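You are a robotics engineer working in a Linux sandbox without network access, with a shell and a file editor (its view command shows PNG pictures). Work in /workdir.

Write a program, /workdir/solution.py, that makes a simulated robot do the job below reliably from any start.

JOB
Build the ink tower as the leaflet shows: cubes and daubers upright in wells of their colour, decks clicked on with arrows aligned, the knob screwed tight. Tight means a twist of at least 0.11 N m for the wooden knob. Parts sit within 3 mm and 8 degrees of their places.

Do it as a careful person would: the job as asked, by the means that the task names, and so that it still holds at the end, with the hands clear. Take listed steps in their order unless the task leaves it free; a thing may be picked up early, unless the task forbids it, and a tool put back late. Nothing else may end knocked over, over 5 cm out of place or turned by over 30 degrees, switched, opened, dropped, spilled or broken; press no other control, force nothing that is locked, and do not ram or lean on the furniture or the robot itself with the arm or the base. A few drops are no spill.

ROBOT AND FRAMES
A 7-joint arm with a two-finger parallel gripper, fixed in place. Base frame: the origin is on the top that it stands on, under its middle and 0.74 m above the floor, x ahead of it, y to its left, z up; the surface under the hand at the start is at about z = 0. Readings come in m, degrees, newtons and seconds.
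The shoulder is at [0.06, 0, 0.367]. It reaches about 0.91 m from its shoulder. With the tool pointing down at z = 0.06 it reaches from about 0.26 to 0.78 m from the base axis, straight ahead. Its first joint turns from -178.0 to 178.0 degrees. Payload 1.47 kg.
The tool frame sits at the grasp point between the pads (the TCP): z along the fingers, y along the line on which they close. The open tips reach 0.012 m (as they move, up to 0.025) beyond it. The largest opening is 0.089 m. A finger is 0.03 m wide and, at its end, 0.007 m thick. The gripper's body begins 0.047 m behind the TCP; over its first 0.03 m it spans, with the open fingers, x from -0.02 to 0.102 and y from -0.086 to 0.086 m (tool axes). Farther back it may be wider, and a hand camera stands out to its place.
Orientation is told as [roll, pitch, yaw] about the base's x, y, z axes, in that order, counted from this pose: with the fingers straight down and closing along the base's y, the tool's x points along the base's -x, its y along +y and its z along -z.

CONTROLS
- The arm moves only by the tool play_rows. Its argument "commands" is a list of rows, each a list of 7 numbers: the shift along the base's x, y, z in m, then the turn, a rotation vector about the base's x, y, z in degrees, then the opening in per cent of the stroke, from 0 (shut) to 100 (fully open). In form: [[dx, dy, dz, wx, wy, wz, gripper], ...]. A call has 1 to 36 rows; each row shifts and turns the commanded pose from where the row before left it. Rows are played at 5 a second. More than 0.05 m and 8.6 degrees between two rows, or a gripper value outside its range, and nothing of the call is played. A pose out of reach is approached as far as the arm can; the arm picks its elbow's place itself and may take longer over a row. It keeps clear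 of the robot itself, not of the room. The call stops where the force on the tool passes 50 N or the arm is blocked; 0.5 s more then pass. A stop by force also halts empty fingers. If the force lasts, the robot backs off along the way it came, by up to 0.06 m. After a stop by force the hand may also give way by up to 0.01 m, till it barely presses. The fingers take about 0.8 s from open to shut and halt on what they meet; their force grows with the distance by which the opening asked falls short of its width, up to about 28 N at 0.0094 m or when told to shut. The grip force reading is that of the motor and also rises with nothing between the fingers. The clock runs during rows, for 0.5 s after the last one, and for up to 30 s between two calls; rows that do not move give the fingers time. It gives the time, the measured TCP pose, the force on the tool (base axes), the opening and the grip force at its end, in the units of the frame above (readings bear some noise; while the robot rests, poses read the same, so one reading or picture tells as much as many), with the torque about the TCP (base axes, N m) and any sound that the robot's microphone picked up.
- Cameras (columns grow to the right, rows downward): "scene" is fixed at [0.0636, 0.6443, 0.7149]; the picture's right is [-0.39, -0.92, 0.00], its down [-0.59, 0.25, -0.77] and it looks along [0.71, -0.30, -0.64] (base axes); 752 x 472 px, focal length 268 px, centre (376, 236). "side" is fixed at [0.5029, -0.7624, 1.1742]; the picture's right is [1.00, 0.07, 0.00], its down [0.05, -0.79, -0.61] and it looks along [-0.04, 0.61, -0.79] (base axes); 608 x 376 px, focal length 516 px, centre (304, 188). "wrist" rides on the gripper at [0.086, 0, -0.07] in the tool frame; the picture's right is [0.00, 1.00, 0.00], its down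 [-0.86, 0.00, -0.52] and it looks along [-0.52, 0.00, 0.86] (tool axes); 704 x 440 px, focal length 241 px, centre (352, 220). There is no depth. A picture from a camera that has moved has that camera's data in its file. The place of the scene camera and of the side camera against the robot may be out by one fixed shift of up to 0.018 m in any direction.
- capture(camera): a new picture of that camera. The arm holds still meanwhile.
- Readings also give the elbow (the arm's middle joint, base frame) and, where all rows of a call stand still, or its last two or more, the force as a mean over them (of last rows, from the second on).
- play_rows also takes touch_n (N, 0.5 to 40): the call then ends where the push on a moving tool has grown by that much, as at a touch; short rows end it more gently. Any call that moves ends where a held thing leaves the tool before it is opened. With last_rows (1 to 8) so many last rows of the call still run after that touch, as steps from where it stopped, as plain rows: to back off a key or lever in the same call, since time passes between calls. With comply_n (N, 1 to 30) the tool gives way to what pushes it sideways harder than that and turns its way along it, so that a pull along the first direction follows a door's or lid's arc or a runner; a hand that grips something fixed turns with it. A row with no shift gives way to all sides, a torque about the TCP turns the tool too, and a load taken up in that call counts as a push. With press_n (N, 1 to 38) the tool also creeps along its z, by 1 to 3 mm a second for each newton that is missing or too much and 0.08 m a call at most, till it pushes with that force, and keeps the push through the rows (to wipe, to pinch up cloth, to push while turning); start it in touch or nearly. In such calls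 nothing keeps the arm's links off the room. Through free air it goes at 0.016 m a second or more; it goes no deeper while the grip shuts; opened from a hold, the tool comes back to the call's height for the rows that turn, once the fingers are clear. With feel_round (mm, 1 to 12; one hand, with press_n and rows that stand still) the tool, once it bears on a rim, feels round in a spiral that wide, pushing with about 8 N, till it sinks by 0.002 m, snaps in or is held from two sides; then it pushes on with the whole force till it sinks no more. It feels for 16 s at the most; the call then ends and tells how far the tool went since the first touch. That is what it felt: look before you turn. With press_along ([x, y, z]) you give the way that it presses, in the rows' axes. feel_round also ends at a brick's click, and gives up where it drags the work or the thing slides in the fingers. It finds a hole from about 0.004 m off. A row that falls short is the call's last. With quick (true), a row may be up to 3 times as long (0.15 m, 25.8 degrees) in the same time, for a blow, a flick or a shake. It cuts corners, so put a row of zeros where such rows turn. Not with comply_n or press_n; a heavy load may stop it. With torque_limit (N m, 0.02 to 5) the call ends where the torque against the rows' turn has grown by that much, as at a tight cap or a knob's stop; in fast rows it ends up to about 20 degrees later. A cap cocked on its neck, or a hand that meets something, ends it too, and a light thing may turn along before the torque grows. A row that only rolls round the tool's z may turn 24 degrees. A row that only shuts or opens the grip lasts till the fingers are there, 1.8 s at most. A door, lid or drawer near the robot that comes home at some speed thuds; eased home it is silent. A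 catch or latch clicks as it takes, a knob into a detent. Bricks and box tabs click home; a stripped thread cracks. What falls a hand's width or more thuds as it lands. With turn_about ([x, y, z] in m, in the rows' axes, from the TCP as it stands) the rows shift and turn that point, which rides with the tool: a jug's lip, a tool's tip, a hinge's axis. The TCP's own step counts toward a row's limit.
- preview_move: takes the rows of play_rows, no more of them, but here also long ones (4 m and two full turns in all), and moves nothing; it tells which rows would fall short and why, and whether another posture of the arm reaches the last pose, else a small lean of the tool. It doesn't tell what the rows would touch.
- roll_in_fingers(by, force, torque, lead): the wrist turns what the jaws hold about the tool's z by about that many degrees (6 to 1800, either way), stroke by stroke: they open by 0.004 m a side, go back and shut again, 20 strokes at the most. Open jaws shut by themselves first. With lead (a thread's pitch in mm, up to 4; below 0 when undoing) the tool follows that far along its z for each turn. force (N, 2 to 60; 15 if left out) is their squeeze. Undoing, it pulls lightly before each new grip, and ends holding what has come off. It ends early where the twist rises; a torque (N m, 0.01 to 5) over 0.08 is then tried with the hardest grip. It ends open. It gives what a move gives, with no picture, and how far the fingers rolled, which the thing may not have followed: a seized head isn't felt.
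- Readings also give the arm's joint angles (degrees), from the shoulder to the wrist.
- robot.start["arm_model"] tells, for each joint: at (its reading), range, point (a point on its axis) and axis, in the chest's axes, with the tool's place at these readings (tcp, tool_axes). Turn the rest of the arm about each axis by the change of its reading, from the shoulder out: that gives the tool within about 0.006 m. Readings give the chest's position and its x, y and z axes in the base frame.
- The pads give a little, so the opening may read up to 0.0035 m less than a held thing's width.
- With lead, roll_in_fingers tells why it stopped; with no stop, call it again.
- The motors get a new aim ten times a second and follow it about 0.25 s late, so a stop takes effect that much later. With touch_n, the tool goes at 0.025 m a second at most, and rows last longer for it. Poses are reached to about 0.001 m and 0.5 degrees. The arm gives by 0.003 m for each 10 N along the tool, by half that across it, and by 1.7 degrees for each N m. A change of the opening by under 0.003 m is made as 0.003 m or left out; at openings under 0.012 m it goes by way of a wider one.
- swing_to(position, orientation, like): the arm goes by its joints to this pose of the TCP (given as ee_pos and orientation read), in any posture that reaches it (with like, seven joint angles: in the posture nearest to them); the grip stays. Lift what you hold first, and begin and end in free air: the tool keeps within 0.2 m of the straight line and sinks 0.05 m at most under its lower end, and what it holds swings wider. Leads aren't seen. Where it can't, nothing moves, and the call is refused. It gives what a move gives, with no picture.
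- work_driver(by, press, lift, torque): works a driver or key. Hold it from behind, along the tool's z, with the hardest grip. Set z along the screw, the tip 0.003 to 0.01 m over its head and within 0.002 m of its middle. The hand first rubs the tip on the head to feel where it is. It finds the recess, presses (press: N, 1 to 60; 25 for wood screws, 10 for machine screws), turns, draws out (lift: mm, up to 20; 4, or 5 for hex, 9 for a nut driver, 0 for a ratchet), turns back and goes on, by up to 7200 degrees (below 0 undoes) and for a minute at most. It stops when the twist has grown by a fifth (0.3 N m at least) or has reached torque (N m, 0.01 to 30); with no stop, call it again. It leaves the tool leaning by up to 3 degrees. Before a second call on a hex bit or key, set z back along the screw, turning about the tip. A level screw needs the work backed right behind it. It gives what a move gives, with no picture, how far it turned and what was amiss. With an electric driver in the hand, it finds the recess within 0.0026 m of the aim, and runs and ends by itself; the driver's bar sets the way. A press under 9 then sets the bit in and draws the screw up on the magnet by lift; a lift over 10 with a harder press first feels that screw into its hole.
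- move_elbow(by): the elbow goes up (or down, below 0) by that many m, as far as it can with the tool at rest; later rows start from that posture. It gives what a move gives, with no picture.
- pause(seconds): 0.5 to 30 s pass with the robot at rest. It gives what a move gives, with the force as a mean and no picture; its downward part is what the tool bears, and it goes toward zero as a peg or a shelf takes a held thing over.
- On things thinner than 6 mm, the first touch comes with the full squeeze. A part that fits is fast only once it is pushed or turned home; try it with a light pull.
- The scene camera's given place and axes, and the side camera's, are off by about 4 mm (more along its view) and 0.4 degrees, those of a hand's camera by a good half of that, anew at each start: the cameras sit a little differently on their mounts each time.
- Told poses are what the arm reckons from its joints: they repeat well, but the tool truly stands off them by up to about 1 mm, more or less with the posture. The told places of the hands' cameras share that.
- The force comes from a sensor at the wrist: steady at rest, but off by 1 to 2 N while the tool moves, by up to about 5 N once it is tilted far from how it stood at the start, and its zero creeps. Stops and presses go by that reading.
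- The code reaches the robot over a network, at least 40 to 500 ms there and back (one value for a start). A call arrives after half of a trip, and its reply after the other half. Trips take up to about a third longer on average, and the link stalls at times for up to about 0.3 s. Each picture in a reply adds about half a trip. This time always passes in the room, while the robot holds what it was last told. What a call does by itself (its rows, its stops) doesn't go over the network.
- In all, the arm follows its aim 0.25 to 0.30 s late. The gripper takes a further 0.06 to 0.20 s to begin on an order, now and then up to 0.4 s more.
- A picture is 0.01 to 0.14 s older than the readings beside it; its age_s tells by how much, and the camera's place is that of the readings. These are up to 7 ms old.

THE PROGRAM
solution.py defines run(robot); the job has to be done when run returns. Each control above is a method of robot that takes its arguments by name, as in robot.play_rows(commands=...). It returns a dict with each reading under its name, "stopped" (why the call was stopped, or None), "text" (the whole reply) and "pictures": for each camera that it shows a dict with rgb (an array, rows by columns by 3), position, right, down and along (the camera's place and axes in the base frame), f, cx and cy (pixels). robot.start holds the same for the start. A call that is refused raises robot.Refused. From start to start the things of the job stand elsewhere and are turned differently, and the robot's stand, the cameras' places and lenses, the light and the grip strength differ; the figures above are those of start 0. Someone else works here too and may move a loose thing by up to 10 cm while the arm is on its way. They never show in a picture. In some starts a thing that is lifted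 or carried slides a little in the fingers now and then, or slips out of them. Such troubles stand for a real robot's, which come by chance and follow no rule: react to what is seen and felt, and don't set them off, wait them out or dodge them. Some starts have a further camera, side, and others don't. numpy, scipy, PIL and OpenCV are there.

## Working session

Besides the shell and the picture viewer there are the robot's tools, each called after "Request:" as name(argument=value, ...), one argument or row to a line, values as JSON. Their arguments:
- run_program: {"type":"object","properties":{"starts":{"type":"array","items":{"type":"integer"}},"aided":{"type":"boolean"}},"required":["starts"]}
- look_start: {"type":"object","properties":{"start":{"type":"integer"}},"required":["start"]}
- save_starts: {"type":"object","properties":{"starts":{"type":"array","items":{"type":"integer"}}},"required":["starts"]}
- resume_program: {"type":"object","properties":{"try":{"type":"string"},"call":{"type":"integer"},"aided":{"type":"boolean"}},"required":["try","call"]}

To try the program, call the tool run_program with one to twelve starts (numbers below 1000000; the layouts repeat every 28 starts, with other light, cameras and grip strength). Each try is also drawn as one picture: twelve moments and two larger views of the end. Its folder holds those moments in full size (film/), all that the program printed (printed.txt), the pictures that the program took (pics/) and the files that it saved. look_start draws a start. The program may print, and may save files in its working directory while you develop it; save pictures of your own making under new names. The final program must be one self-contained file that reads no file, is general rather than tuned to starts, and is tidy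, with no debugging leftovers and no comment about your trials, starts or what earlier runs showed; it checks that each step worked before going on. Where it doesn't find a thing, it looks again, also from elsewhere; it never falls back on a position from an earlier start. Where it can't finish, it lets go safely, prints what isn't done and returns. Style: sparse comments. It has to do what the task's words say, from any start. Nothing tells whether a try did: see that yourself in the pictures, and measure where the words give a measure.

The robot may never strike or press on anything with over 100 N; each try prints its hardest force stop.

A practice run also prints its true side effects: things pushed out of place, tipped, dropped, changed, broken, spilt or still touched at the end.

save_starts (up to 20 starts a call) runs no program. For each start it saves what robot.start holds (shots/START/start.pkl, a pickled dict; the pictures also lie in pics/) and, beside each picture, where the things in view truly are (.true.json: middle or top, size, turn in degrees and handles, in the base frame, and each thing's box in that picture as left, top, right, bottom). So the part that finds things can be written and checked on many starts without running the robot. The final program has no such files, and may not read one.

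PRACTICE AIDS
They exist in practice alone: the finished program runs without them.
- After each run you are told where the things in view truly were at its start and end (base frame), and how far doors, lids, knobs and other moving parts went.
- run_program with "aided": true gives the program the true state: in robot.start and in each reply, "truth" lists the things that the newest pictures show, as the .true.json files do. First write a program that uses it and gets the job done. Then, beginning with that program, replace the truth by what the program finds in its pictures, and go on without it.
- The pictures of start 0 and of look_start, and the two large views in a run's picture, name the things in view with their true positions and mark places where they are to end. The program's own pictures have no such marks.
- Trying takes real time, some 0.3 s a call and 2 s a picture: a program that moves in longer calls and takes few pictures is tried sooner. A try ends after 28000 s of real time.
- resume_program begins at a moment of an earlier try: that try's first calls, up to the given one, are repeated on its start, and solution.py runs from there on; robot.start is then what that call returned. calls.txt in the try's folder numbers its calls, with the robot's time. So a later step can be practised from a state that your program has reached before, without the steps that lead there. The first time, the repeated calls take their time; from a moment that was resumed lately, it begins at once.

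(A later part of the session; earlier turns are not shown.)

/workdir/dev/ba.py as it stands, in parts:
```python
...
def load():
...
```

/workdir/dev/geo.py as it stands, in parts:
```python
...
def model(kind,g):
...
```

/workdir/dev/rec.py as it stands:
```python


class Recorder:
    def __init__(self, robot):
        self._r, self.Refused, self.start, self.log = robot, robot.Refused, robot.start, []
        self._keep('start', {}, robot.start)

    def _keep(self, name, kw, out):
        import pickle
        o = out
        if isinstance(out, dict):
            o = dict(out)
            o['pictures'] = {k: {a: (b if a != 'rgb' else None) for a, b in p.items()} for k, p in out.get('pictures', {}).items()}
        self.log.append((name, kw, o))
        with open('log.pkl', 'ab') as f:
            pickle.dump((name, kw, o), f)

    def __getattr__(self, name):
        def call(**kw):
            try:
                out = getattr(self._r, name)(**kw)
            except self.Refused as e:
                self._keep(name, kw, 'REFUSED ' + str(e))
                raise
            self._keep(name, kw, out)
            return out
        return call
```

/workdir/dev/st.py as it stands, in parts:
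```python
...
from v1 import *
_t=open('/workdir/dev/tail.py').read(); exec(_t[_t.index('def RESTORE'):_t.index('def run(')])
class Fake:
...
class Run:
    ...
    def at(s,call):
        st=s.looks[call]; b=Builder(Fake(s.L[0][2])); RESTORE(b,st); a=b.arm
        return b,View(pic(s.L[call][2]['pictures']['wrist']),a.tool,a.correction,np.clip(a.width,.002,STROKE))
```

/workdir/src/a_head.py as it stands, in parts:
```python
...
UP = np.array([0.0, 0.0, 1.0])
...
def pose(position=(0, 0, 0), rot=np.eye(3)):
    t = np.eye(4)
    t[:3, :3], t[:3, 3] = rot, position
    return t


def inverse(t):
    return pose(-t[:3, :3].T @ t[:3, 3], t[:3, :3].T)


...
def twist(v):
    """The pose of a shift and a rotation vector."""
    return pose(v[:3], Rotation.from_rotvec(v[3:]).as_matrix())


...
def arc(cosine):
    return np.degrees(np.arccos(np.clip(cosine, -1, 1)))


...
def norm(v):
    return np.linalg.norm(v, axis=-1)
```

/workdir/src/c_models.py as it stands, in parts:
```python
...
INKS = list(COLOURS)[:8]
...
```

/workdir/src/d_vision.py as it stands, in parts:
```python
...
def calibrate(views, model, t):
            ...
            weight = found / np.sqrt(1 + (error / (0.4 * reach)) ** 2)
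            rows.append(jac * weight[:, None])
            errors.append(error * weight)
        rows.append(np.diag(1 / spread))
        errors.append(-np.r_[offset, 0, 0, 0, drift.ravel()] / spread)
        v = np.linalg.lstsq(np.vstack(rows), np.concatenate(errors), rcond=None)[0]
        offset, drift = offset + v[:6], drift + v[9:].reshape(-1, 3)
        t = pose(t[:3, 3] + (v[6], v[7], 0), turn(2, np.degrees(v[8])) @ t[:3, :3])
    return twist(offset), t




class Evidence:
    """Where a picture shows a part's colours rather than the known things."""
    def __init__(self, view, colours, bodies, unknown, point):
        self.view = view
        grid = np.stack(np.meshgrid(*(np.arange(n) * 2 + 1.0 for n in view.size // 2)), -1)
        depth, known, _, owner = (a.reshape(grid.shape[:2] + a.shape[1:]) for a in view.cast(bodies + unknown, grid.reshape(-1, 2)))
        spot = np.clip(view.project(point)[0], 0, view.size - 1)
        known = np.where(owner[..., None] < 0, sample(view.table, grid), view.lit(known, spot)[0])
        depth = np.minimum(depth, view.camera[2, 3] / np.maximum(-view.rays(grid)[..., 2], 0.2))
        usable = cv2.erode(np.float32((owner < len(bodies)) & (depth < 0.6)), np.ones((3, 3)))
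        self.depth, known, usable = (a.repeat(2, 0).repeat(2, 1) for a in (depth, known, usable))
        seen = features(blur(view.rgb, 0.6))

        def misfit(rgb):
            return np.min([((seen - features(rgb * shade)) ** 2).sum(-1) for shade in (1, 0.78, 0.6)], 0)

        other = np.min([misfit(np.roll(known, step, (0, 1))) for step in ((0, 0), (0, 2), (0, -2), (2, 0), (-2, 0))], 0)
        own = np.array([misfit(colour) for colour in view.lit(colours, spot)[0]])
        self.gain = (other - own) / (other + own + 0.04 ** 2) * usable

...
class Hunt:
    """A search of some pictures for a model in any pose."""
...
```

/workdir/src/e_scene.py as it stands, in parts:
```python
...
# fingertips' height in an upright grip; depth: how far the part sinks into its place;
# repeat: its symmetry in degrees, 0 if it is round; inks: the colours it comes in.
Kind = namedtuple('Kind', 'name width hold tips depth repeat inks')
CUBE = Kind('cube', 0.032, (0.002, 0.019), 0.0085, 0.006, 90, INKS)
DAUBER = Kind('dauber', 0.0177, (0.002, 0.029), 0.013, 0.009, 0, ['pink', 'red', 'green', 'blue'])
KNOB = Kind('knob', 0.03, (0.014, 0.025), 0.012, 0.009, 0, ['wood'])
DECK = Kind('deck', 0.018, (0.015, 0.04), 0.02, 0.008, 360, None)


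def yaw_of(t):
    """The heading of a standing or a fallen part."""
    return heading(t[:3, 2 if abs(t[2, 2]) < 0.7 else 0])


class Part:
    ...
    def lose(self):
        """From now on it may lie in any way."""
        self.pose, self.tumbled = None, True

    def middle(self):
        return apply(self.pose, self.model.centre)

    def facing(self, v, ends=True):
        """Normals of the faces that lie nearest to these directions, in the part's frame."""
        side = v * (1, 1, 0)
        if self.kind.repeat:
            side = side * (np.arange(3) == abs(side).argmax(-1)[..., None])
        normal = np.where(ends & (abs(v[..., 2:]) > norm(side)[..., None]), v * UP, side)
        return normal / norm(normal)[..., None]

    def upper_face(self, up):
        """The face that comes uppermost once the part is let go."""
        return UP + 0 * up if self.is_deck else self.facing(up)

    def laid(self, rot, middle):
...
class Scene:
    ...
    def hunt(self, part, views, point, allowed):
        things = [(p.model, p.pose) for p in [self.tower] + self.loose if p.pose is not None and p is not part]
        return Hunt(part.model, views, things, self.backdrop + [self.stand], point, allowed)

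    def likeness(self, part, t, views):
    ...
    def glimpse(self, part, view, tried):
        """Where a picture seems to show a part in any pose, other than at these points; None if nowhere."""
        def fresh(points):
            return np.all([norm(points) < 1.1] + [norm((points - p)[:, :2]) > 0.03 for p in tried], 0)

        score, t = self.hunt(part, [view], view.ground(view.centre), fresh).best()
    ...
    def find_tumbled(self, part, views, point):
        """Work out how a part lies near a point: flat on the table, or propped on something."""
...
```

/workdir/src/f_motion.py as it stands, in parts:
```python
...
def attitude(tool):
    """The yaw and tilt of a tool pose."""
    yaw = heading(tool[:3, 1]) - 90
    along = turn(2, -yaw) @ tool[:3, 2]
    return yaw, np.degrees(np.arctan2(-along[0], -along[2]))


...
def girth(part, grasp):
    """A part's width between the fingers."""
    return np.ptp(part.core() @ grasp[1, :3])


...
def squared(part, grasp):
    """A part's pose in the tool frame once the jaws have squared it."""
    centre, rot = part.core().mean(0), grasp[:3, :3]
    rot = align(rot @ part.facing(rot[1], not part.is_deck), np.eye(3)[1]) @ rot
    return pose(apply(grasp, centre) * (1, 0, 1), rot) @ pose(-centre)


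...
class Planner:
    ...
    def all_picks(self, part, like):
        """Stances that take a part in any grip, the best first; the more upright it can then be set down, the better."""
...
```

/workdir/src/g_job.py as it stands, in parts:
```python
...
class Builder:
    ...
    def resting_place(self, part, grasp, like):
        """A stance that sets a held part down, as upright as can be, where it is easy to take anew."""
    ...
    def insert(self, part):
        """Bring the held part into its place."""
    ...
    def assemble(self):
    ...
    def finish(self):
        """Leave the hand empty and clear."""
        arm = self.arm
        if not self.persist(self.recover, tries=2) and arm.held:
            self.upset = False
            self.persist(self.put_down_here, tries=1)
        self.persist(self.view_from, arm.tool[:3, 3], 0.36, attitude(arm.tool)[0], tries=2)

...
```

```bash
cd /workdir; sed -n 330,620p src/g_job.py; cat dev/x_common.py dev/x1.py dev/tail.py
```

```text
            if stance is None:
                raise Trouble(f'there is no room to set the {part.name} down')
            LOG('   set down', stance.tool[:3, 3], np.round(attitude(stance.tool)), 'lean %.0f' % arc((stance.tool @ arm.grasp)[2, 2]))  #D
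            self.go_to(stance)
            self.scene.update(arm.look(), stance.tool[:3, 3], part)
            balls = np.vstack([hand_spheres(arm.width + 0.014), load_of(part, arm.grasp)])
            if self.planner.crowding(stance.tool, balls, part) < np.inf:
                break
        else:
            raise Trouble(f'there is no room to set the {part.name} down')
        way = (stance.hover - stance.tool)[:3, 3]
        arm.move(shifted(stance.tool, way * 0.4))
        arm.feel(-way * 0.4 - UP * 0.004, 0.003, 3)
        LOG('   rested', (arm.tool - stance.tool)[:3, 3] * 1000)  #D
        if arm.tool[2, 3] > stance.tool[2, 3] + 0.025:
            raise Trouble(f'the {part.name} met something above the table')
        self.let_go(way, 0.014)
        part.pose = part.last_seen = part.settled(part.pose)
        if part.tumbled:
            self.examine(part, part.middle())

    def approach(self, part):
        """Bring the held part over its place and measure the tower; tells how the tool is to be turned."""
        arm, tower = self.arm, self.scene.tower
        for _ in range(3):
            seats = self.planner.seats(part, arm.q, arm.grasp)
            if not seats:
                raise Trouble(f'there is no way to bring the {part.name} to its place')
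            LOG('   seat cost %.0f' % seats[0].cost)  #D
            planned, hover = tower.pose, seats[0].hover
            # A deck would hide the tower from straight above.
            view = part.is_deck and self.view_from(apply(hover, (-0.06, 0, 0)), hover[2, 3], attitude(hover)[0])
            if not view:
                self.go_to(seats[0])
                view = arm.look()
            self.follow_slide(view)
            if self.locate_tower(view):
                return (tower.pose @ inverse(planned) @ seats[0].tool)[:3, :3]
        raise Trouble('the tower cannot be measured')

    def insert(self, part):
        """Bring the held part into its place."""
        arm, tower = self.arm, self.scene.tower

        def seat(height=0.0):
            return pose(apply(tower.pose, part.place + UP * height) - rot @ arm.grasp[:3, 3], rot)

        for attempt in range(3):
            rot = self.approach(part)
            arm.move(seat(part.kind.depth + 0.065))
            arm.move(seat(part.kind.depth + 0.009))
            view = arm.look()
            self.follow_slide(view)
            if part.is_deck or self.measure_tower(view) or attempt:
                if self.lower(part, seat(), attempt == 2):
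                    return
            arm.move(shifted(arm.aim, UP * (seat(0.08) - arm.aim)[2, 3]))
        raise Trouble(f'the {part.name} does not go into its place')

    def lower(self, part, seat, grope):
        """Lower the held part from just over its place; tells whether it went in."""
        arm = self.arm
        for height in (0.003, 0.002):
            error = (seat - arm.tool)[:3, 3]
            if norm(error[:2]) > 0.0003:
                arm.move(pose(arm.aim[:3, 3] + error + UP * (part.kind.depth + height), seat[:3, :3]))
        LOG('   aligned', (arm.tool - seat)[:3, 3] * 1000)  #D
        if not arm.feel(UP * (seat[2, 3] - 0.005 - arm.tool[2, 3]), 0.002, 4):
            return False
        LOG('   touched', (arm.tool - seat)[:3, 3] * 1000, 'tool frame', (inverse(seat) @ arm.tool)[:2, 3] * 1000)  #D
        if part.kind is KNOB:
            arm.press(5, 6, roll=120)
            return self.is_fast()
        if arm.tool[2, 3] - seat[2, 3] > 0.001:
            arm.press(8)
            LOG('   pushed', (arm.tool - seat)[:3, 3] * 1000)  #D
        if grope and arm.tool[2, 3] - seat[2, 3] > part.kind.depth - 0.001:
            arm.press(10, feel_round=3)
            LOG('   felt', (arm.tool - seat)[:3, 3] * 1000)  #D
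        sunk = arm.tool[2, 3] - seat[2, 3] < 0.45 * part.kind.depth
        if part.is_deck and sunk:
            return 'snap' in arm.press(25, 8) or 'snap' in arm.press(36, 8) or self.is_fast()
        return sunk

    def is_fast(self):
        """Whether the held part withstands a light pull."""
        fast = self.arm.feel(UP * 0.005, 0.001, 4)
        LOG('   fast', fast)  #D
        return fast

    def screw(self, knob):
        """Run the started knob down its thread and tighten it."""
        arm = self.arm
        stance = min(self.planner.seats(knob, arm.q), key=lambda s: s.cost + abs(s.posture[6] + 60), default=None)
        if stance is None:
            raise Trouble('there is no way to get at the knob')
        self.go_to(stance)
        planned = self.scene.tower.pose
        if not self.locate_tower(arm.look(), knob):
            raise Trouble('the tower is not where it was seen')
        tool = shifted(self.scene.tower.pose @ inverse(planned) @ stance.tool, UP * 0.002)
        spread = arm.opening = knob.kind.width + 0.014
        arm.move(shifted(tool, UP * 0.03))
        if arm.feel(-UP * 0.026, 0.005, 5):
            raise Trouble('the hand met something on its way to the knob')
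        elbow = arm.reply['elbow'][2]
        for _ in range(8):
            arm.read(arm.robot.roll_in_fingers(by=480, force=15, torque=0.05, lead=1.25))
            snug = arm.reply['stopped']
            LOG('   rolled', arm.reply['fingers rolled'], snug, (arm.tool - tool)[:3, 3] * 1000, arm.reply['orientation'], arm.q)  #D
            if arm.reply['elbow'][2] < elbow - 0.015:
                arm.read(arm.robot.move_elbow(by=elbow - arm.reply['elbow'][2]))
                LOG('   elbow', (arm.tool - tool)[:3, 3] * 1000, arm.reply['orientation'], arm.q)  #D
            arm.aim = arm.tool
            arm.move(tool_pose(tool[:3, 3], attitude(arm.tool)[0]))
            if snug:
                break
        unloaded, twist_felt = arm.reply['wrist_torque'][2], 0.0
        arm.set_fingers(0)
        for _ in range(20):
            if twist_felt >= TIGHT or abs(arm.width - knob.kind.width) > 0.003:
                break
            arm.move(arm.aim @ pose(rot=turn(2, 3)))
            twist_felt = arm.reply['wrist_torque'][2] - unloaded
            LOG('   twist %.2f' % twist_felt)  #D
        arm.set_fingers(spread)
        arm.move(shifted(arm.aim, UP * 0.085))
        if twist_felt < TIGHT:
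            raise Trouble('the knob is not tight yet')

    def shows_in_place(self, part):
        """Check by sight that a part sits in its place."""
        scene, tower = self.scene, self.scene.tower
        view, part.tumbled = self.arm.look(), False
        part.pose = tower.pose @ pose(part.place)
        if part.is_deck or self.locate_tower(view, part):
            home = part.pose = tower.pose @ pose(part.place)
            t, score, share = scene.identify(part, view, [home], 0.004)
            off = inverse(home) @ t
            LOG('   verify', off[:3, 3] * 1000, 'yaw %.1f score %.2f share %.2f' % (heading(off[:, 0]), score or -1, share))  #D
            if score and score + 0.4 * share > 0.65 and norm(off[:3, 3]) < 0.0025 and abs(heading(off[:, 0])) < 6:
                if part.is_deck:
                    tower.pose = t @ pose(-part.place)
                return True
        self.examine(part, apply(tower.pose, part.place + part.model.centre))
        return part.pose is not None and scene.at_home(part)

    def move_aside(self, part):
        self.search(part)
        self.pick(part, to_move=True)
        self.set_down()

    def neighbours(self, part, reach):
        near = [p for p in self.scene.loose if p is not part and p.pose is not None]
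        return sorted((p for p in near if norm((p.pose - part.pose)[:2, 3]) < reach), key=lambda p: norm((p.pose - part.pose)[:2, 3]))

    def make_room(self):
        """Move aside what the growing tower would hem in."""
        for part in self.neighbours(self.scene.tower, 0.2):
            if part.pose is not None and part is not self.scene.loose[0]:
                later = Planner(self.scene.at_turn_of(part)).all_picks(part, self.arm.q)
                if not (later and later[0].cost < 1.5 * EASY):
                    self.persist(self.move_aside, part, tries=2)

    def site_tower(self):
        """Shift the tower, just clear of the table, if its places are hard to reach where it stands."""
        arm, planner, tower = self.arm, self.planner, self.scene.tower
        self.search(tower)
        if self.site is not None and norm(tower.pose[:3, 3] - self.site) < 0.01:
            return
        if planner.hardest_seat() > EASY_SEAT and next(planner.tower_shifts(), None) is not None:
            self.pick(tower, to_move=True)
            grip, balls = arm.aim, hand_spheres(arm.width + 0.014)
            try:
                for shift in planner.tower_shifts():
                    if all(planner.crowding(shifted(grip, shift * k), balls, tower) < np.inf for k in (0.5, 1)) \
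                            and arm.reaches(shifted(grip, shift)):
                        LOG('   shift', shift * 1000)  #D
                        arm.move(shifted(grip, UP * 0.01), 0.005, slack=0.008)
                        arm.move(shifted(grip, UP * 0.01 + shift), 0.008, slack=0.008)
                        break
            finally:
                arm.move(shifted(arm.aim, UP * (grip - arm.aim)[2, 3]), 0.002)
                self.let_go(UP * 0.085, 0.014)
            self.locate_tower(arm.look())
        self.site = tower.pose[:3, 3]

    def fetch(self, part):
        """Get a part into the fingers, upright."""
        for _ in range(8):
            self.search(part)
            try:
                if not self.pick(part):
                    return
                self.set_down()
            except HemmedIn:
                in_way = [p for p in self.neighbours(part, 0.15) if self.planner.all_picks(p, self.arm.q)]
                if not in_way:
                    raise
                self.move_aside(in_way[0])
        raise Trouble(f'the {part.name} cannot be taken upright')

    def install(self, part):
        self.search(self.scene.tower)
        if self.placed is not part:
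            self.persist(self.site_tower, tries=2)
            self.recover()
            self.fetch(part)
            self.insert(part)
            self.placed = part
            self.let_go(UP * 0.085)
        if part.kind is KNOB:
            self.screw(part)
        if not self.shows_in_place(part) and part.kind in (CUBE, DAUBER):
            self.placed = None
            raise Trouble(f'the {part.name} is not seen in its place')
        self.scene.build_in(part)

    def recover(self):
        """After trouble, get the hand free and empty."""
        arm = self.arm
        if not self.upset:
            return
        if arm.held is self.scene.tower:
            self.put_down_here()
        if not arm.held and arm.opening < arm.width:
            arm.set_fingers(min(arm.width + 0.012, STROKE))
        if self.planner.crowding(shifted(arm.tool, -UP * 0.025), arm.spheres(), arm.held) > 1 or arm.tool[2, 3] < 0.1:
            arm.feel((UP - arm.tool[:3, 2]) * 0.035, 0.005, 8)
        if arm.held:
            arm.held.tumbled = True
            self.set_down()
        self.upset = False

    def persist(self, step, *args, tries=12):
        """Carry out a step, trying again after trouble; tells whether it worked."""
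        for _ in range(tries):
            try:
                self.recover()
                step(*args)
                return True
            except (Trouble, self.arm.robot.Refused) as trouble:
                self.upset = True
                print(f'Trouble: {trouble}')
                LOG('!! TROUBLE', trouble, 'call', NCALL())  #D
        return False

    def explore(self):
        """Find the things and calibrate the camera; tells whether that worked."""
        scene = self.scene
        if not (self.persist(self.survey, tries=3) and self.persist(self.calibrate, tries=4)):
            return False
        for part in scene.missing():
            self.persist(self.search, part, tries=1)
        self.table = np.array([p.pose[:2, 3] for p in [scene.tower] + scene.loose if p.pose is not None])
        return True

    def assemble(self):
        for part in list(self.scene.loose):
            LOG('==', part.name, 'call', NCALL(), 'time', self.arm.reply['time'])  #D
            self.planner.failed.clear()
            if part.is_deck:
                self.make_room()
            if not self.persist(self.install, part):
                return

    def finish(self):
        """Leave the hand empty and clear."""
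        arm = self.arm
        if not self.persist(self.recover, tries=2) and arm.held:
            self.upset = False
            self.persist(self.put_down_here, tries=1)
        self.persist(self.view_from, arm.tool[:3, 3], 0.36, attitude(arm.tool)[0], tries=2)

    def put_down_here(self):
        arm = self.arm
        arm.feel(-UP * arm.tool[2, 3], 0.01, 4)
        self.let_go(UP * 0.08)


def run(robot):
    builder = Builder(robot)
    if builder.explore():
        builder.assemble()
    builder.finish()
    left = [part.name for part in builder.scene.loose]
    print('Not done: ' + ', '.join(left) if left else 'The tower is built and its knob is tight.')

_rng = np.random.default_rng(SEED)
def TRUE(name):
    for n, kw, o in _R[0].log[::-1][:12]:
        if isinstance(o, dict):
            for t in o.get('truth') or []:
                if t['name'].replace('sealed ', '').replace('wooden ', '') == name: return t['centre'], t['tilt'], t['yaw']
_ft = Scene.find_tumbled
def _f(self, part, views, point):
    _ft(self, part, views, point); LOG('      TRUE', TRUE(part.name), 'call', NCALL())
Scene.find_tumbled = _f
def DROP(b, tilt=0, height=None, speed=0):
    arm, part = b.arm, b.arm.held
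    if tilt or height:
        r = None
        for spot in b.free_spots(part):
            for yaw in _rng.permutation(12) * 30:
                e, q = best_posture(tool_pose(spot + UP * height, yaw, tilt), arm.q)
                if e < 60 and b.planner.route(arm.q, q, arm.spheres(), part): r = q; break
            if r is not None: break
        arm.travel(r)
    arm.held = None; part.lose(); LOG('   DROP', part.name, arm.tool[:3, 3], tilt, 'call', NCALL())
    arm.set_fingers(min(arm.width + 0.02, STROKE)); arm.set_fingers(0); b.upset = True
def EXTRA(robot):
    b = Builder(robot); b.explore(); P = {p.name: p for p in b.scene.loose}
    for name, drops in PLAN:
        p = P[name]
        for tilt, h in drops + [(None, 0)]:
            LOG('==', name, 'call', NCALL(), 'time', b.arm.reply['time']); b.planner.failed.clear()
            if not b.persist(b.fetch, p, tries=3): break
            if tilt is None: b.persist(b.set_down, tries=2)
            else: DROP(b, tilt, h)
    b.finish()


import time as _time, traceback as _tb, pickle as _pk, os as _os
np.set_printoptions(precision=2, suppress=True, linewidth=250)
_F = []
def LOG(*a):
    if not _F: _F.append(open('my.txt', 'w'))
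    print(*a, file=_F[0], flush=True)
_run = run
_R, _B = [], []
def NCALL(): return len(_R[0].log) - 1
def SNAP(tag):
    b = _B[0]; sc, arm = b.scene, b.arm
    st = dict(tag=tag, call=NCALL(), corr=arm.correction, held=arm.held and arm.held.name, grasp=arm.grasp, aim=arm.aim, opening=arm.opening,
              offsets=list(arm.offsets), tool=arm.tool, width=arm.width, q=arm.q, poses={p.name: (p.pose, p.last_seen) for p in [sc.tower] + sc.loose}, back=[t for _, t in sc.backdrop],
              own={k: v for k, v in vars(b).items() if k not in ('scene', 'planner', 'arm') and isinstance(v, (np.ndarray, float, int, type(None)))})
    with open('state.pkl', 'ab') as f: _pk.dump(st, f)
_init, _look, _install = Builder.__init__, Arm.look, Builder.install
def _i(self, robot): _B.append(self); _init(self, robot)
def _l(self):
    v = _look(self); SNAP('look'); return v
def _in(self, part): SNAP('install'); return _install(self, part)
Builder.__init__, Arm.look, Builder.install = _i, _l, _in
def RESTORE(b, st):
    sc, arm = b.scene, b.arm
    for p in list(sc.loose):
        if p.name not in st['poses']: sc.build_in(p)
    for p in [sc.tower] + sc.loose:
        p.pose, p.last_seen = st['poses'][p.name]
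        if p.name == st['held']: arm.held = p
    sc.backdrop = [(backdrop_model(), t) for t in st['back']]
    arm.correction, arm.grasp, arm.aim, arm.opening, arm.tool, arm.width, arm.q = (st[k] for k in ('corr', 'grasp', 'aim', 'opening', 'tool', 'width', 'q'))
    arm.offsets = st.get('offsets', [])
    vars(b).update(st['own'])
def run(robot):
    _R.append(Recorder(robot)); t0 = _time.time()
    try: (globals().get('EXTRA') or _run)(_R[0])
    except SystemExit: pass
    except Exception: LOG(_tb.format_exc()); print(_tb.format_exc()[-300:])
    LOG('END real %.0f cpu %.0f calls %d' % (_time.time() - t0, _time.process_time(), NCALL()))
```

```bash
cd /workdir/dev; cat > /tmp/e1.py <<'EOF'
import sys; sys.path.insert(0,'/workdir/dev'); from ed import *
sub('/workdir/src/e_scene.py',[
("""# repeat: its symmetry in degrees, 0 if it is round; inks: the colours it comes in.
Kind = namedtuple('Kind', 'name width hold tips depth repeat inks')
CUBE = Kind('cube', 0.032, (0.002, 0.019), 0.0085, 0.006, 90, INKS)
DAUBER = Kind('dauber', 0.0177, (0.002, 0.029), 0.013, 0.009, 0, ['pink', 'red', 'green', 'blue'])
KNOB = Kind('knob', 0.03, (0.014, 0.025), 0.012, 0.009, 0, ['wood'])
DECK = Kind('deck', 0.018, (0.015, 0.04), 0.02, 0.008, 360, None)
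""","""# repeat: its symmetry in degrees, 0 if it is round; rests: the leans at which it can lie on
# the table; inks: the colours it comes in.
Kind = namedtuple('Kind', 'name width hold tips depth repeat rests inks')
CUBE = Kind('cube', 0.032, (0.002, 0.019), 0.0085, 0.006, 90, (0, 90, 180), INKS)
DAUBER = Kind('dauber', 0.0177, (0.002, 0.029), 0.013, 0.009, 0, (0, 90, 180), ['pink', 'red', 'green', 'blue'])
KNOB = Kind('knob', 0.03, (0.014, 0.025), 0.012, 0.009, 0, (0, 65, 90, 180), ['wood'])
DECK = Kind('deck', 0.018, (0.015, 0.04), 0.02, 0.008, 360, (0,), None)
"""),
("""        return normal / norm(normal)[..., None]

    def upper_face(self, up):
        \"\"\"The face that comes uppermost once the part is let go.\"\"\"
        return UP + 0 * up if self.is_deck else self.facing(up)
""","""        return normal / (norm(normal)[..., None] + 1e-12)

    def upper_face(self, up):
        \"\"\"For directions of the vertical in the part's frame: what they become once it is let go.\"\"\"
        leans = np.radians(self.kind.rests)[:, None]
        rests = self.facing(up, False)[:, None] * np.sin(leans) + UP * np.cos(leans)
        return rests[np.arange(len(up)), (rests * up[:, None]).sum(-1).argmax(1)]
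"""),
("""            return np.all([norm(points) < 1.1] + [norm((points - p)[:, :2]) > 0.03 for p in tried], 0)
""","""            return np.all([norm(points) < 1.1] + [norm((points - p)[:, :2]) > 0.03 for p in tried], 0)
"""),
("""        return Hunt(part.model, views, things, self.backdrop + [self.stand], point, allowed)
""","""        ceiling = max(self.tower.model.high[2], 0.04) + part.model.centre[2] + 0.005
        return Hunt(part.model, views, things, self.backdrop + [self.stand], point, lambda at: allowed(at) & (at[:, 2] < ceiling))
"""),
])
sub('/workdir/src/d_vision.py',[
("""        usable = cv2.erode(np.float32((owner < len(bodies)) & (depth < 0.6)), np.ones((3, 3)))
""","""        usable = cv2.erode(np.float32((owner < len(bodies)) & (depth < 0.6)), np.ones((3, 3)), borderValue=0)
"""),
("""    return twist(offset), t




class""","""    return twist(offset), t


class"""),
])
EOF
python /tmp/e1.py; cat st.py; cat dl.py | head -40; grep -n 'hunt\|glimpse\|TRUE\|==\|DROP\|TROUBLE' ../runs/017_start3/my.txt | cut -c1-200
```

```text
# offline access to the program's state at each picture of a run
from v1 import *
_t=open('/workdir/dev/tail.py').read(); exec(_t[_t.index('def RESTORE'):_t.index('def run(')])
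class Fake:
    Refused=KeyError
    def __init__(s,d): s.start=dict(d,stopped=None)
class Run:
    def __init__(s,name):
        s.d=glob.glob(f'/workdir/runs/{name}*')[0]; s.L=readlog(s.d); s.S=[]
        with open(s.d+'/state.pkl','rb') as f:
            while True:
                try: s.S.append(pickle.load(f))
                except EOFError: break
        s.looks={t['call']:t for t in s.S if t['tag']=='look'}
    def at(s,call):
        st=s.looks[call]; b=Builder(Fake(s.L[0][2])); RESTORE(b,st); a=b.arm
        return b,View(pic(s.L[call][2]['pictures']['wrist']),a.tool,a.correction,np.clip(a.width,.002,STROKE))
import sys,pickle,glob,json,time,os,re
sys.path.insert(0,'/workdir')
import numpy as np,cv2
np.set_printoptions(precision=2,suppress=True,linewidth=170)
def core(g):
    g.setdefault('LOG',lambda *a:None); g.setdefault('NCALL',lambda:0)
    src=''.join(open(f).read() for f in sorted(glob.glob('/workdir/src/*.py')))
    open('/tmp/core_%d.py'%os.getpid(),'w').write(src); exec(compile(src,'/tmp/core_%d.py'%os.getpid(),'exec'),g)
def readlog(d):
    out=[]
    with open(d+'/log.pkl','rb') as f:
        while True:
            try: out.append(pickle.load(f))
            except EOFError: break
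    files={}
    for f in sorted(glob.glob(d+'/pics/*.png'),key=lambda f:int(os.path.basename(f).split('_')[0])): files.setdefault(f[:-4].split('_')[-1],[]).append(f)
    for n,kw,o in out:
        if isinstance(o,dict):
            for k,p in o['pictures'].items():
                p['file']=files[k].pop(0) if files.get(k) else None
    return out
def pic(p):
    return p if p['rgb'] is not None else dict(p,rgb=cv2.imread(p['file'])[...,::-1])
def truth(s):
    th={}
    for f in glob.glob(f'/workdir/shots/{s%28}/pics/*.true.json')+glob.glob(f'/workdir/shots/{s%28+28}/pics/*.true.json'):
        for t in json.load(open(f))['things']: th[t['name'].replace('sealed ','')]=t
    return th
def draw(view,model,t,others=(),half=80,S=480,col=(255,0,255)):
    c=view.project(t[:3,:3]@model.centre+t[:3,3])[0]; k=S/(2*half)
    im=cv2.warpAffine(view.rgb[...,::-1].astype('u1'),np.array([[k,0,(half-c[0]+.5)*k-.5],[0,k,(half-c[1]+.5)*k-.5]]),(S,S),flags=cv2.INTER_CUBIC)
    l,n,s=view.outline(model,t,others); u=(view.project(l@t[:3,:3].T+t[:3,3])[0]-c+half)*k
    for a in u.astype(int): cv2.circle(im,(int(a[0]),int(a[1])),1,col,-1)
    return im
def sheet(t,nc,out='/workdir/m.png'):
    t=list(t)
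    while len(t)%nc: t.append(t[0]*0)
    cv2.imwrite(out,np.vstack([np.hstack(t[i:i+nc]) for i in range(0,len(t),nc)]))
14:== knob call 17 time 50.4
25:   DROP knob [ 0.54 -0.22  0.15] 0 call 27
28:== knob call 29 time 75.9
31:      glimpse knob [ 646.49 -155.24   13.05] -0.0004 0.21
34:      glimpse knob [ 420.7  -127.31   46.86] 0.0029 0.86
43:      hunt knob 4 flat 0.0412 0 free 0.0411 4 False [ 398.69 -120.3    14.48] like 0.85
44:      TRUE ([0.399, -0.12, 0.015], 0, -103.0) call 42
56:   DROP knob [ 0.54 -0.22  0.12] 50 call 53
59:== knob call 55 time 135.4
62:      glimpse knob [ 524.91 -231.59   27.12] 0.0056 0.88
69:      hunt knob 4 flat 0.0404 90 free 0.0462 65 False [ 530.26 -229.82   15.12] like 0.80
70:      TRUE ([0.529, -0.233, 0.014], 64, 118.0) call 66
80:!! TROUBLE the fingers did not get a proper hold of the knob call 75
85:      glimpse knob [ 530.97 -231.93   15.65] 0.0057 0.89
96:      hunt knob 4 flat 0.0474 90 free 0.0539 66 False [ 530.66 -229.21   14.94] like 0.80
97:      TRUE ([0.529, -0.233, 0.014], 64, 118.0) call 91
106:!! TROUBLE the fingers did not get a proper hold of the knob call 99
111:      glimpse knob [ 528.63 -224.98   32.19] 0.0037 0.85
118:      hunt knob 4 flat 0.0390 90 free 0.0445 65 False [ 530.94 -229.73   14.95] like 0.79
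119:      TRUE ([0.53, -0.233, 0.014], 64, 118.0) call 112
128:!! TROUBLE the fingers did not get a proper hold of the knob call 120
129:== red dauber call 120 time 289.8
144:   DROP red dauber [0.3  0.22 0.15] 0 call 133
147:== red dauber call 135 time 321.5
150:      glimpse red dauber [301.52 235.46  31.37] 0.0030 0.95
156:      hunt red dauber 4 flat 0.0310 0 free 0.0310 1 False [301.46 239.53  20.  ] like 0.93
157:      TRUE ([0.302, 0.24, 0.02], 0, 83.0) call 146
171:   DROP red dauber [0.4  0.16 0.12] 40 call 159
174:== red dauber call 161 time 379.5
177:      glimpse red dauber [415.13 220.3   11.16] 0.0051 0.98
189:      hunt red dauber 4 flat 0.0556 90 free 0.0546 89 False [413.5  219.59   8.73] like 0.96
190:      TRUE ([0.414, 0.22, 0.009], 90, 148.0) call 175
218:      hunt red dauber 4 flat 0.0588 90 free 0.0590 89 False [400.37 165.88   8.73] like 0.98
219:      TRUE ([0.401, 0.166, 0.009], 90, 179.0) call 203
249:      hunt red dauber 4 flat 0.0384 0 free 0.0379 0 False [403.22 158.07  20.  ] like 0.94
250:      TRUE ([0.403, 0.158, 0.02], 0, 92.0) call 234
267:== yellow cube call 249 time 585.2
280:   DROP yellow cube [0.3  0.22 0.15] 45 call 261
283:== yellow cube call 263 time 613.8
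287:      glimpse yellow cube [328.15 206.51  16.41] 0.0029 0.86
297:      hunt yellow cube 4 flat 0.0312 0 free 0.0311 0 False [328.84 206.56  10.47] like 0.88
298:      TRUE ([0.329, 0.207, 0.011], 0, -152.0) call 277
316:== purple cube call 292 time 678.8
329:   DROP purple cube [0.54 0.06 0.2 ] 55 call 304
332:== purple cube call 306 time 707.1
335:      glimpse purple cube [551.57  25.85  16.54] 0.0036 0.93
344:      hunt purple cube 4 flat 0.0474 90 free 0.0478 89 False [552.17  25.98  16.  ] like 0.95
345:      TRUE ([0.552, 0.026, 0.016], 90, -37.0) call 320
372:      hunt purple cube 4 flat 0.0532 0 free 0.0533 3 False [538.52  57.77  10.47] like 0.96
373:      TRUE ([0.539, 0.058, 0.011], 0, 30.0) call 348
390:== cube deck call 363 time 842.4
401:   DROP cube deck [ 0.58 -0.26  0.15] 0 call 373
404:== cube deck call 375 time 866.8
407:      glimpse cube deck [ 559.23 -199.08  290.24] 1.4417 0.00
410:      glimpse cube deck [ 633.26 -238.63  319.37] 9.9560 0.00
413:      glimpse cube deck [ 578.26 -254.24   24.15] 0.0464 0.62
420:      hunt cube deck 4 flat 0.2555 0 free 0.2523 1 False [ 567.21 -238.42   24.5 ] like 0.91
421:      TRUE ([0.567, -0.238, 0.025], 0, 173.0) call 390
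429:!! TROUBLE the fingers did not get a proper hold of the cube deck call 397
433:      glimpse cube deck [ 557.23 -172.02  309.56] 0.5732 0.00
436:      glimpse cube deck [ 618.74 -238.    315.19] 251.2729 0.00
439:      glimpse cube deck [ 577.69 -272.5   298.31] 1.3422 0.00
442:      glimpse cube deck [ 474.47 -248.87   32.22] 0.0627 0.61
448:      hunt cube deck 4 flat 0.2441 0 free 0.2151 4 False [ 482.67 -240.23   24.5 ] like 0.90
449:      TRUE ([0.483, -0.24, 0.025], 0, 174.0) call 415
```

```bash
cd /workdir/dev; export OMP_NUM_THREADS=1 OPENBLAS_NUM_THREADS=1; cat > u2.py <<'EOF'
from st import *
import v1
R=Run('017')
calls=sorted(R.looks)
def LOG(*a): print(*a)
v1.LOG=LOG
for end in (42,66,91,112):
    cs=[c for c in calls if c<=end][-4:]
    views=[R.at(c)[1] for c in cs]; b=R.at(cs[-1])[0]
    p=[p for p in b.scene.loose if p.name=='knob'][0]; p.lose()
    pt=np.array([.399,-.12,.015]) if end==42 else np.array([.53,-.23,.015])
    t0=time.time(); b.scene.find_tumbled(p,views,pt); print(cs, p.pose is not None and (p.middle()*1000, arc(p.pose[2,2]), yaw_of(p.pose)), time.time()-t0)
    if end==66:
        for s in b.planner.all_picks(p,b.arm.q)[:3]: 
            g=squared(p,inverse(s.tool)@p.pose); r=b.resting_place(p,g,s.posture)
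            print('  pick',s.cost,np.round(attitude(s.tool)),girth(p,g), r and (np.round(attitude(r.tool)), arc((r.tool@g)[2,2])))
for c in [c for c in calls if 375<c<383 or 397<c<408]:
    b,v=R.at(c); p=[p for p in b.scene.loose if p.name=='cube deck'][0]; p.lose()
    print(c,b.scene.glimpse(p,v,[]))
EOF
python u2.py
```

```text
      hunt knob 4 flat 0.0430 0 free 0.0428 2 False [ 398.89 -120.28   14.48] like 0.85
[36, 38, 40, 42] (array([ 398.89, -120.28,   14.48]), np.float64(0.0), np.float64(-9.262360793084682)) 6.513798952102661
      hunt knob 4 flat 0.0523 65 free 0.0527 67 False [ 529.63 -232.59   13.97] like 0.83
[60, 62, 64, 66] (array([ 529.63, -232.59,   13.97]), np.float64(65.00000000003317), np.float64(40.18417735623513)) 5.963123083114624
  pick 63.26641969172105 [-140.  -15.] 0.029975634789931926 (array([-90.,  50.]), np.float64(0.0))
  pick 87.61934232865136 [40. 25.] 0.02997563478993192 (array([-240.,  -40.]), np.float64(0.0))
  pick 94.57183517077185 [40. 33.] 0.02997563478993192 (array([-210.,  -32.]), np.float64(0.0))
      hunt knob 4 flat 0.0546 65 free 0.0554 66 False [ 529.49 -232.43   13.89] like 0.82
[82, 85, 88, 91] (array([ 529.49, -232.43,   13.89]), np.float64(65.00000000003308), np.float64(40.65322225171583)) 6.158270835876465
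      hunt knob 4 flat 0.0484 65 free 0.0490 65 False [ 530.12 -232.15   13.89] like 0.82
[106, 108, 110, 112] (array([ 530.12, -232.15,   13.89]), np.float64(65.00000000003328), np.float64(38.41956379051561)) 5.913260221481323
      glimpse cube deck [ 568.93 -243.53   43.27] 0.0468 0.66
377 [ 0.57 -0.24  0.04]
      glimpse cube deck [ 572.69 -234.73   47.59] 0.0445 0.64
379 [ 0.57 -0.23  0.05]
      glimpse cube deck [ 560.92 -253.12   29.97] 0.0469 0.65
381 [ 0.56 -0.25  0.03]
      glimpse cube deck [ 491.88 -219.5    29.14] 0.0426 0.66
400 [ 0.49 -0.22  0.03]
      glimpse cube deck [ 496.03 -243.59   43.49] 0.0302 0.70
402 [ 0.5  -0.24  0.04]
      glimpse cube deck [ 484.71 -240.44   27.24] 0.0459 0.92
404 [ 0.48 -0.24  0.03]
      glimpse cube deck [ 480.63 -251.66   34.  ] 0.0621 0.58
406 [ 0.48 -0.25  0.03]
```

```bash
cd /workdir/dev; cat resume.sh; cat build.sh; ls ../runs; grep -n '==\|TROUBLE' ../runs/016_start0/my.txt | tail -12 | cut -c1-160;  grep -n '==\|TROUBLE' ../runs/016_start49/my.txt | tail -12 | cut -c1-160;  grep -n '==\|TROUBLE' ../runs/016_start43/my.txt | tail -12 | cut -c1-160
```

```text
#!/bin/bash
# dev/resume.sh RUN CALL [body.py] : dev build that restores the state saved at that call and goes on (default: assemble)
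cd /workdir
python - "$@" <<'P'
import sys,glob,pickle
d=glob.glob(f'/workdir/runs/{sys.argv[1]}*')[0]; S=[]
with open(d+'/state.pkl','rb') as f:
    while True:
        try: S.append(pickle.load(f))
        except EOFError: break
st=[s for s in S if s['call']==int(sys.argv[2])][-1]; pickle.dump(st,open('/workdir/dev/resume_state.pkl','wb')); print(d,st['tag'],st['held'],len(st['poses']))
body=open(sys.argv[3]).read() if len(sys.argv)>3 else 'def BODY(b): b.assemble(); print([p.name for p in b.scene.loose])\n'
open('/tmp/extra.py','w').write('\n'+body+'''
def EXTRA(robot):
    st = _pk.load(open('/workdir/dev/resume_state.pkl', 'rb'))
    if 'ee_pos' not in robot.start: robot.start = robot.pause(seconds=0.5)
    b = Builder(robot); RESTORE(b, st); BODY(b)
''')
P
dev/build.sh dev /tmp/extra.py
#!/bin/bash
# dev/build.sh dev|final [extra.py]
cd /workdir
if [ "$1" = final ]; then cat src/*.py | grep -v '#D$' > solution.py; else cat src/*.py dev/rec.py $2 dev/tail.py > solution.py; fi
python -c "import ast;ast.parse(open('solution.py').read())"; wc -l solution.py
003_start2
004_start2
005_start0
005_start10
006_start3
007_start3
008_start3
009_start3
010_start3
011_start3
012_start3
013_start0
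013_start1
014_start10
015_start10
016_start0
016_start43
016_start49
017_start3
463:== red dauber call 379 time 548.8
492:== green dauber call 400 time 583.1
517:== blue dauber call 418 time 612.4
547:== knob call 440 time 649.9
576:!! TROUBLE the knob has slid in the fingers call 467
595:!! TROUBLE the knob has slid in the fingers call 484
614:!! TROUBLE the knob has slid in the fingers call 501
633:!! TROUBLE the knob has slid in the fingers call 518
652:!! TROUBLE the knob has slid in the fingers call 535
655:!! TROUBLE the knob slipped out of the fingers call 538
662:!! TROUBLE there is no way to take the knob call 543
663:!! TROUBLE there is no way to take the knob call 543
13:!! TROUBLE the views of the tower base disagree call 17
19:== pink cube call 25 time 66.5
46:== orange cube call 44 time 102.5
74:== red cube call 64 time 130.2
89:!! TROUBLE the red cube slipped out of the fingers call 77
130:!! TROUBLE the red cube is nowhere to be seen call 117
170:!! TROUBLE the red cube is nowhere to be seen call 156
210:!! TROUBLE the red cube is nowhere to be seen call 195
250:!! TROUBLE the red cube is nowhere to be seen call 234
290:!! TROUBLE the red cube is nowhere to be seen call 273
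330:!! TROUBLE the red cube is nowhere to be seen call 312
370:!! TROUBLE the red cube is nowhere to be seen call 351
381:== teal cube call 292 time 530.6
409:== blue cube call 312 time 565.4
536:!! TROUBLE there is no clear way call 437
626:!! TROUBLE there is no clear way call 525
716:!! TROUBLE there is no clear way call 613
806:!! TROUBLE there is no clear way call 701
896:!! TROUBLE there is no clear way call 789
986:!! TROUBLE there is no clear way call 877
1076:!! TROUBLE there is no clear way call 965
1166:!! TROUBLE there is no clear way call 1053
1256:!! TROUBLE there is no clear way call 1141
1346:!! TROUBLE there is no clear way call 1229
```

```bash
cd /workdir; sed -n 74,96p runs/016_start49/my.txt | cut -c1-170; cat > /tmp/body.py <<'EOF'
def BODY(b):
    b.scene.loose[0].lose(); b.upset = True
    b.assemble(); b.finish(); print([p.name for p in b.scene.loose])
EOF
dev/resume.sh 016_start49 80 /tmp/body.py; python - <<'EOF'
import pickle
print(pickle.load(open('/workdir/dev/resume_state.pkl','rb'))['own'].keys())
EOF
sed -n 76,84p runs/016_start49/calls.txt | cut -c1-120
```

```text
== red cube call 64 time 130.2
   pick red cube cost 4 [-147.    0.] [ 0.  0. 90.] 
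      swing [ 314.71 -225.95  123.05] [-147.    0.] [-42.   2.   0. 156.  -0.  22. -74.] dq 10 132.9  
      play [ 315.  -225.9  123.2] [0.29 0.05 0.15] 0.0708 [-0.1, -0.4, 0.3]   
   seen [-0.43  0.    0.  ]
      play [ 314.5 -225.6  105.3] [0.21 0.35 0.25] 0.046 [-0.3, 0.0, 0.0]   
      play [ 314.3 -225.9   33.2] [0.01 0.05 0.15] 0.046 [0.1, 0.1, 0.1] {'touch_n': 7}  
      play [ 314.2 -225.9   33.2] [-0.09  0.05  0.15] 0.0319 [0.2, 0.0, 0.3]   
   gripped [-0.68 -0.04 -0.  ] share 0.75
      play [ 314.5 -225.2  123. ] [ 0.21  0.75 -0.05] 0.0319 [-0.2, 0.1, 0.0]   
   seat cost 91
      swing [ 172.83 -326.44  138.14] [ 0. -0.] [-71.  -0.  -0. 155.  -0.  26. 109.] dq 11 148.5  
   in hand [-0.03 -0.   -0.  ] share 0.94 0.0319
   tower [-0.37  0.08  0.72] z 0.80 yaw -0.08 share 0.94
      play [ 171.2 -326.6  119.1] [-0.59 -0.23  0.1 ] 0.0319 [0.0, 0.1, 0.3]   
!! TROUBLE the red cube slipped out of the fingers call 77
      play [ 171.7 -326.5  134. ] [ 0.24 -0.2   0.2 ] 0.0 [-0.2, 0.3, -0.1] {'touch_n': 8}  
      swing [ 171.98 -326.33  220.  ] [-23.  -0.] [-71. -14.   0. 151.   0.  43. 132.] dq 2 156.8  
   search red cube ['red cube']
      swing [ 171.98 -326.33  220.  ] [65.  0.] [-71. -14.   0. 151.   0.  43.  44.] dq 0 159.8  
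   search red cube ['red cube']
      swing [ 171.98 -326.33  220.  ] [-207.    0.] [-71. -14.   0. 151.   0.  43. -44.] dq 2 162.8  
   search red cube ['red cube']
/workdir/runs/016_start49 look None 14
2079 solution.py
dict_keys(['table', 'taken', 'clarity', 'site', 'upset'])
76 150.4 s play_rows
77 151.9 s play_rows
78 155.4 s play_rows
79 156.8 s swing_to
80 156.9 s capture
81 159.8 s swing_to
82 159.9 s capture
83 162.8 s swing_to
84 162.9 s capture
```

Request:
resume_program(
  try="016_start49",
  call=80,
  aided=true,
)

```text
start 49: the program ran to its end; ended at 1065 s after 429 calls; force stops 0; side effects: none; picture: runs/018_start49/film.png
truly, at the start (base frame, m): tower base middle [0.143, -0.298, 0.03], turned -89.0 degrees; sealed pink cube middle [0.243, -0.271, 0.011], turned -102.0 degrees; sealed orange cube middle [0.291, -0.475, 0.011], turned 79.0 degrees; sealed red cube middle [0.314, -0.226, 0.011], turned 123.0 degrees; sealed purple cube middle [0.284, -0.152, 0.011], turned 162.0 degrees; sealed yellow cube middle [0.2, -0.086, 0.011], turned -86.0 degrees; sealed green cube middle [0.089, -0.581, 0.011], turned 92.0 degrees; sealed teal cube middle [0.392, -0.253, 0.011], turned 85.0 degrees; sealed blue cube middle [0.349, -0.435, 0.011], turned -41.0 degrees; pink dauber middle [0.225, -0.55, 0.02], turned 4.0 degrees; red dauber middle [0.132, -0.195, 0.02], turned 98.0 degrees; green dauber middle [0.236, -0.366, 0.02], turned 120.0 degrees; blue dauber middle [0.34, -0.116, 0.02], turned -45.0 degrees; cube deck middle [0.355, 0.12, 0.025], turned -27.0 degrees; dauber deck middle [0.249, -0.649, 0.033], turned 11.0 degrees; wooden knob middle [0.172, -0.451, 0.015], turned -1.0 degrees
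truly, at the end (base frame, m): tower base middle [0.143, -0.298, 0.03], turned -90.0 degrees; sealed pink cube middle [0.115, -0.269, 0.026], turned -180.0 degrees; sealed orange cube middle [0.115, -0.327, 0.026], turned 90.0 degrees; sealed red cube middle [0.173, -0.327, 0.026], turned 0.0 degrees; sealed purple cube middle [0.173, -0.268, 0.026], turned 0.0 degrees; sealed yellow cube middle [0.114, -0.269, 0.067], turned -90.0 degrees; sealed green cube middle [0.115, -0.327, 0.067], turned 90.0 degrees; sealed teal cube middle [0.172, -0.327, 0.067], turned -180.0 degrees; sealed blue cube middle [0.172, -0.269, 0.067], turned -90.0 degrees; pink dauber middle [0.115, -0.27, 0.117], turned 124.0 degrees; red dauber middle [0.115, -0.327, 0.117], turned 112.0 degrees; green dauber middle [0.172, -0.327, 0.117], turned -89.0 degrees; blue dauber middle [0.172, -0.269, 0.117], turned -45.0 degrees; cube deck middle [0.143, -0.298, 0.076], turned -90.0 degrees; dauber deck middle [0.143, -0.298, 0.125], turned -89.0 degrees; wooden knob middle [0.143, -0.298, 0.164], turned 38.0 degrees
Trouble: the red cube slipped out of the fingers
Trouble: the red cube slipped out of the fingers
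Trouble: the purple cube slipped out of the fingers
[]
```

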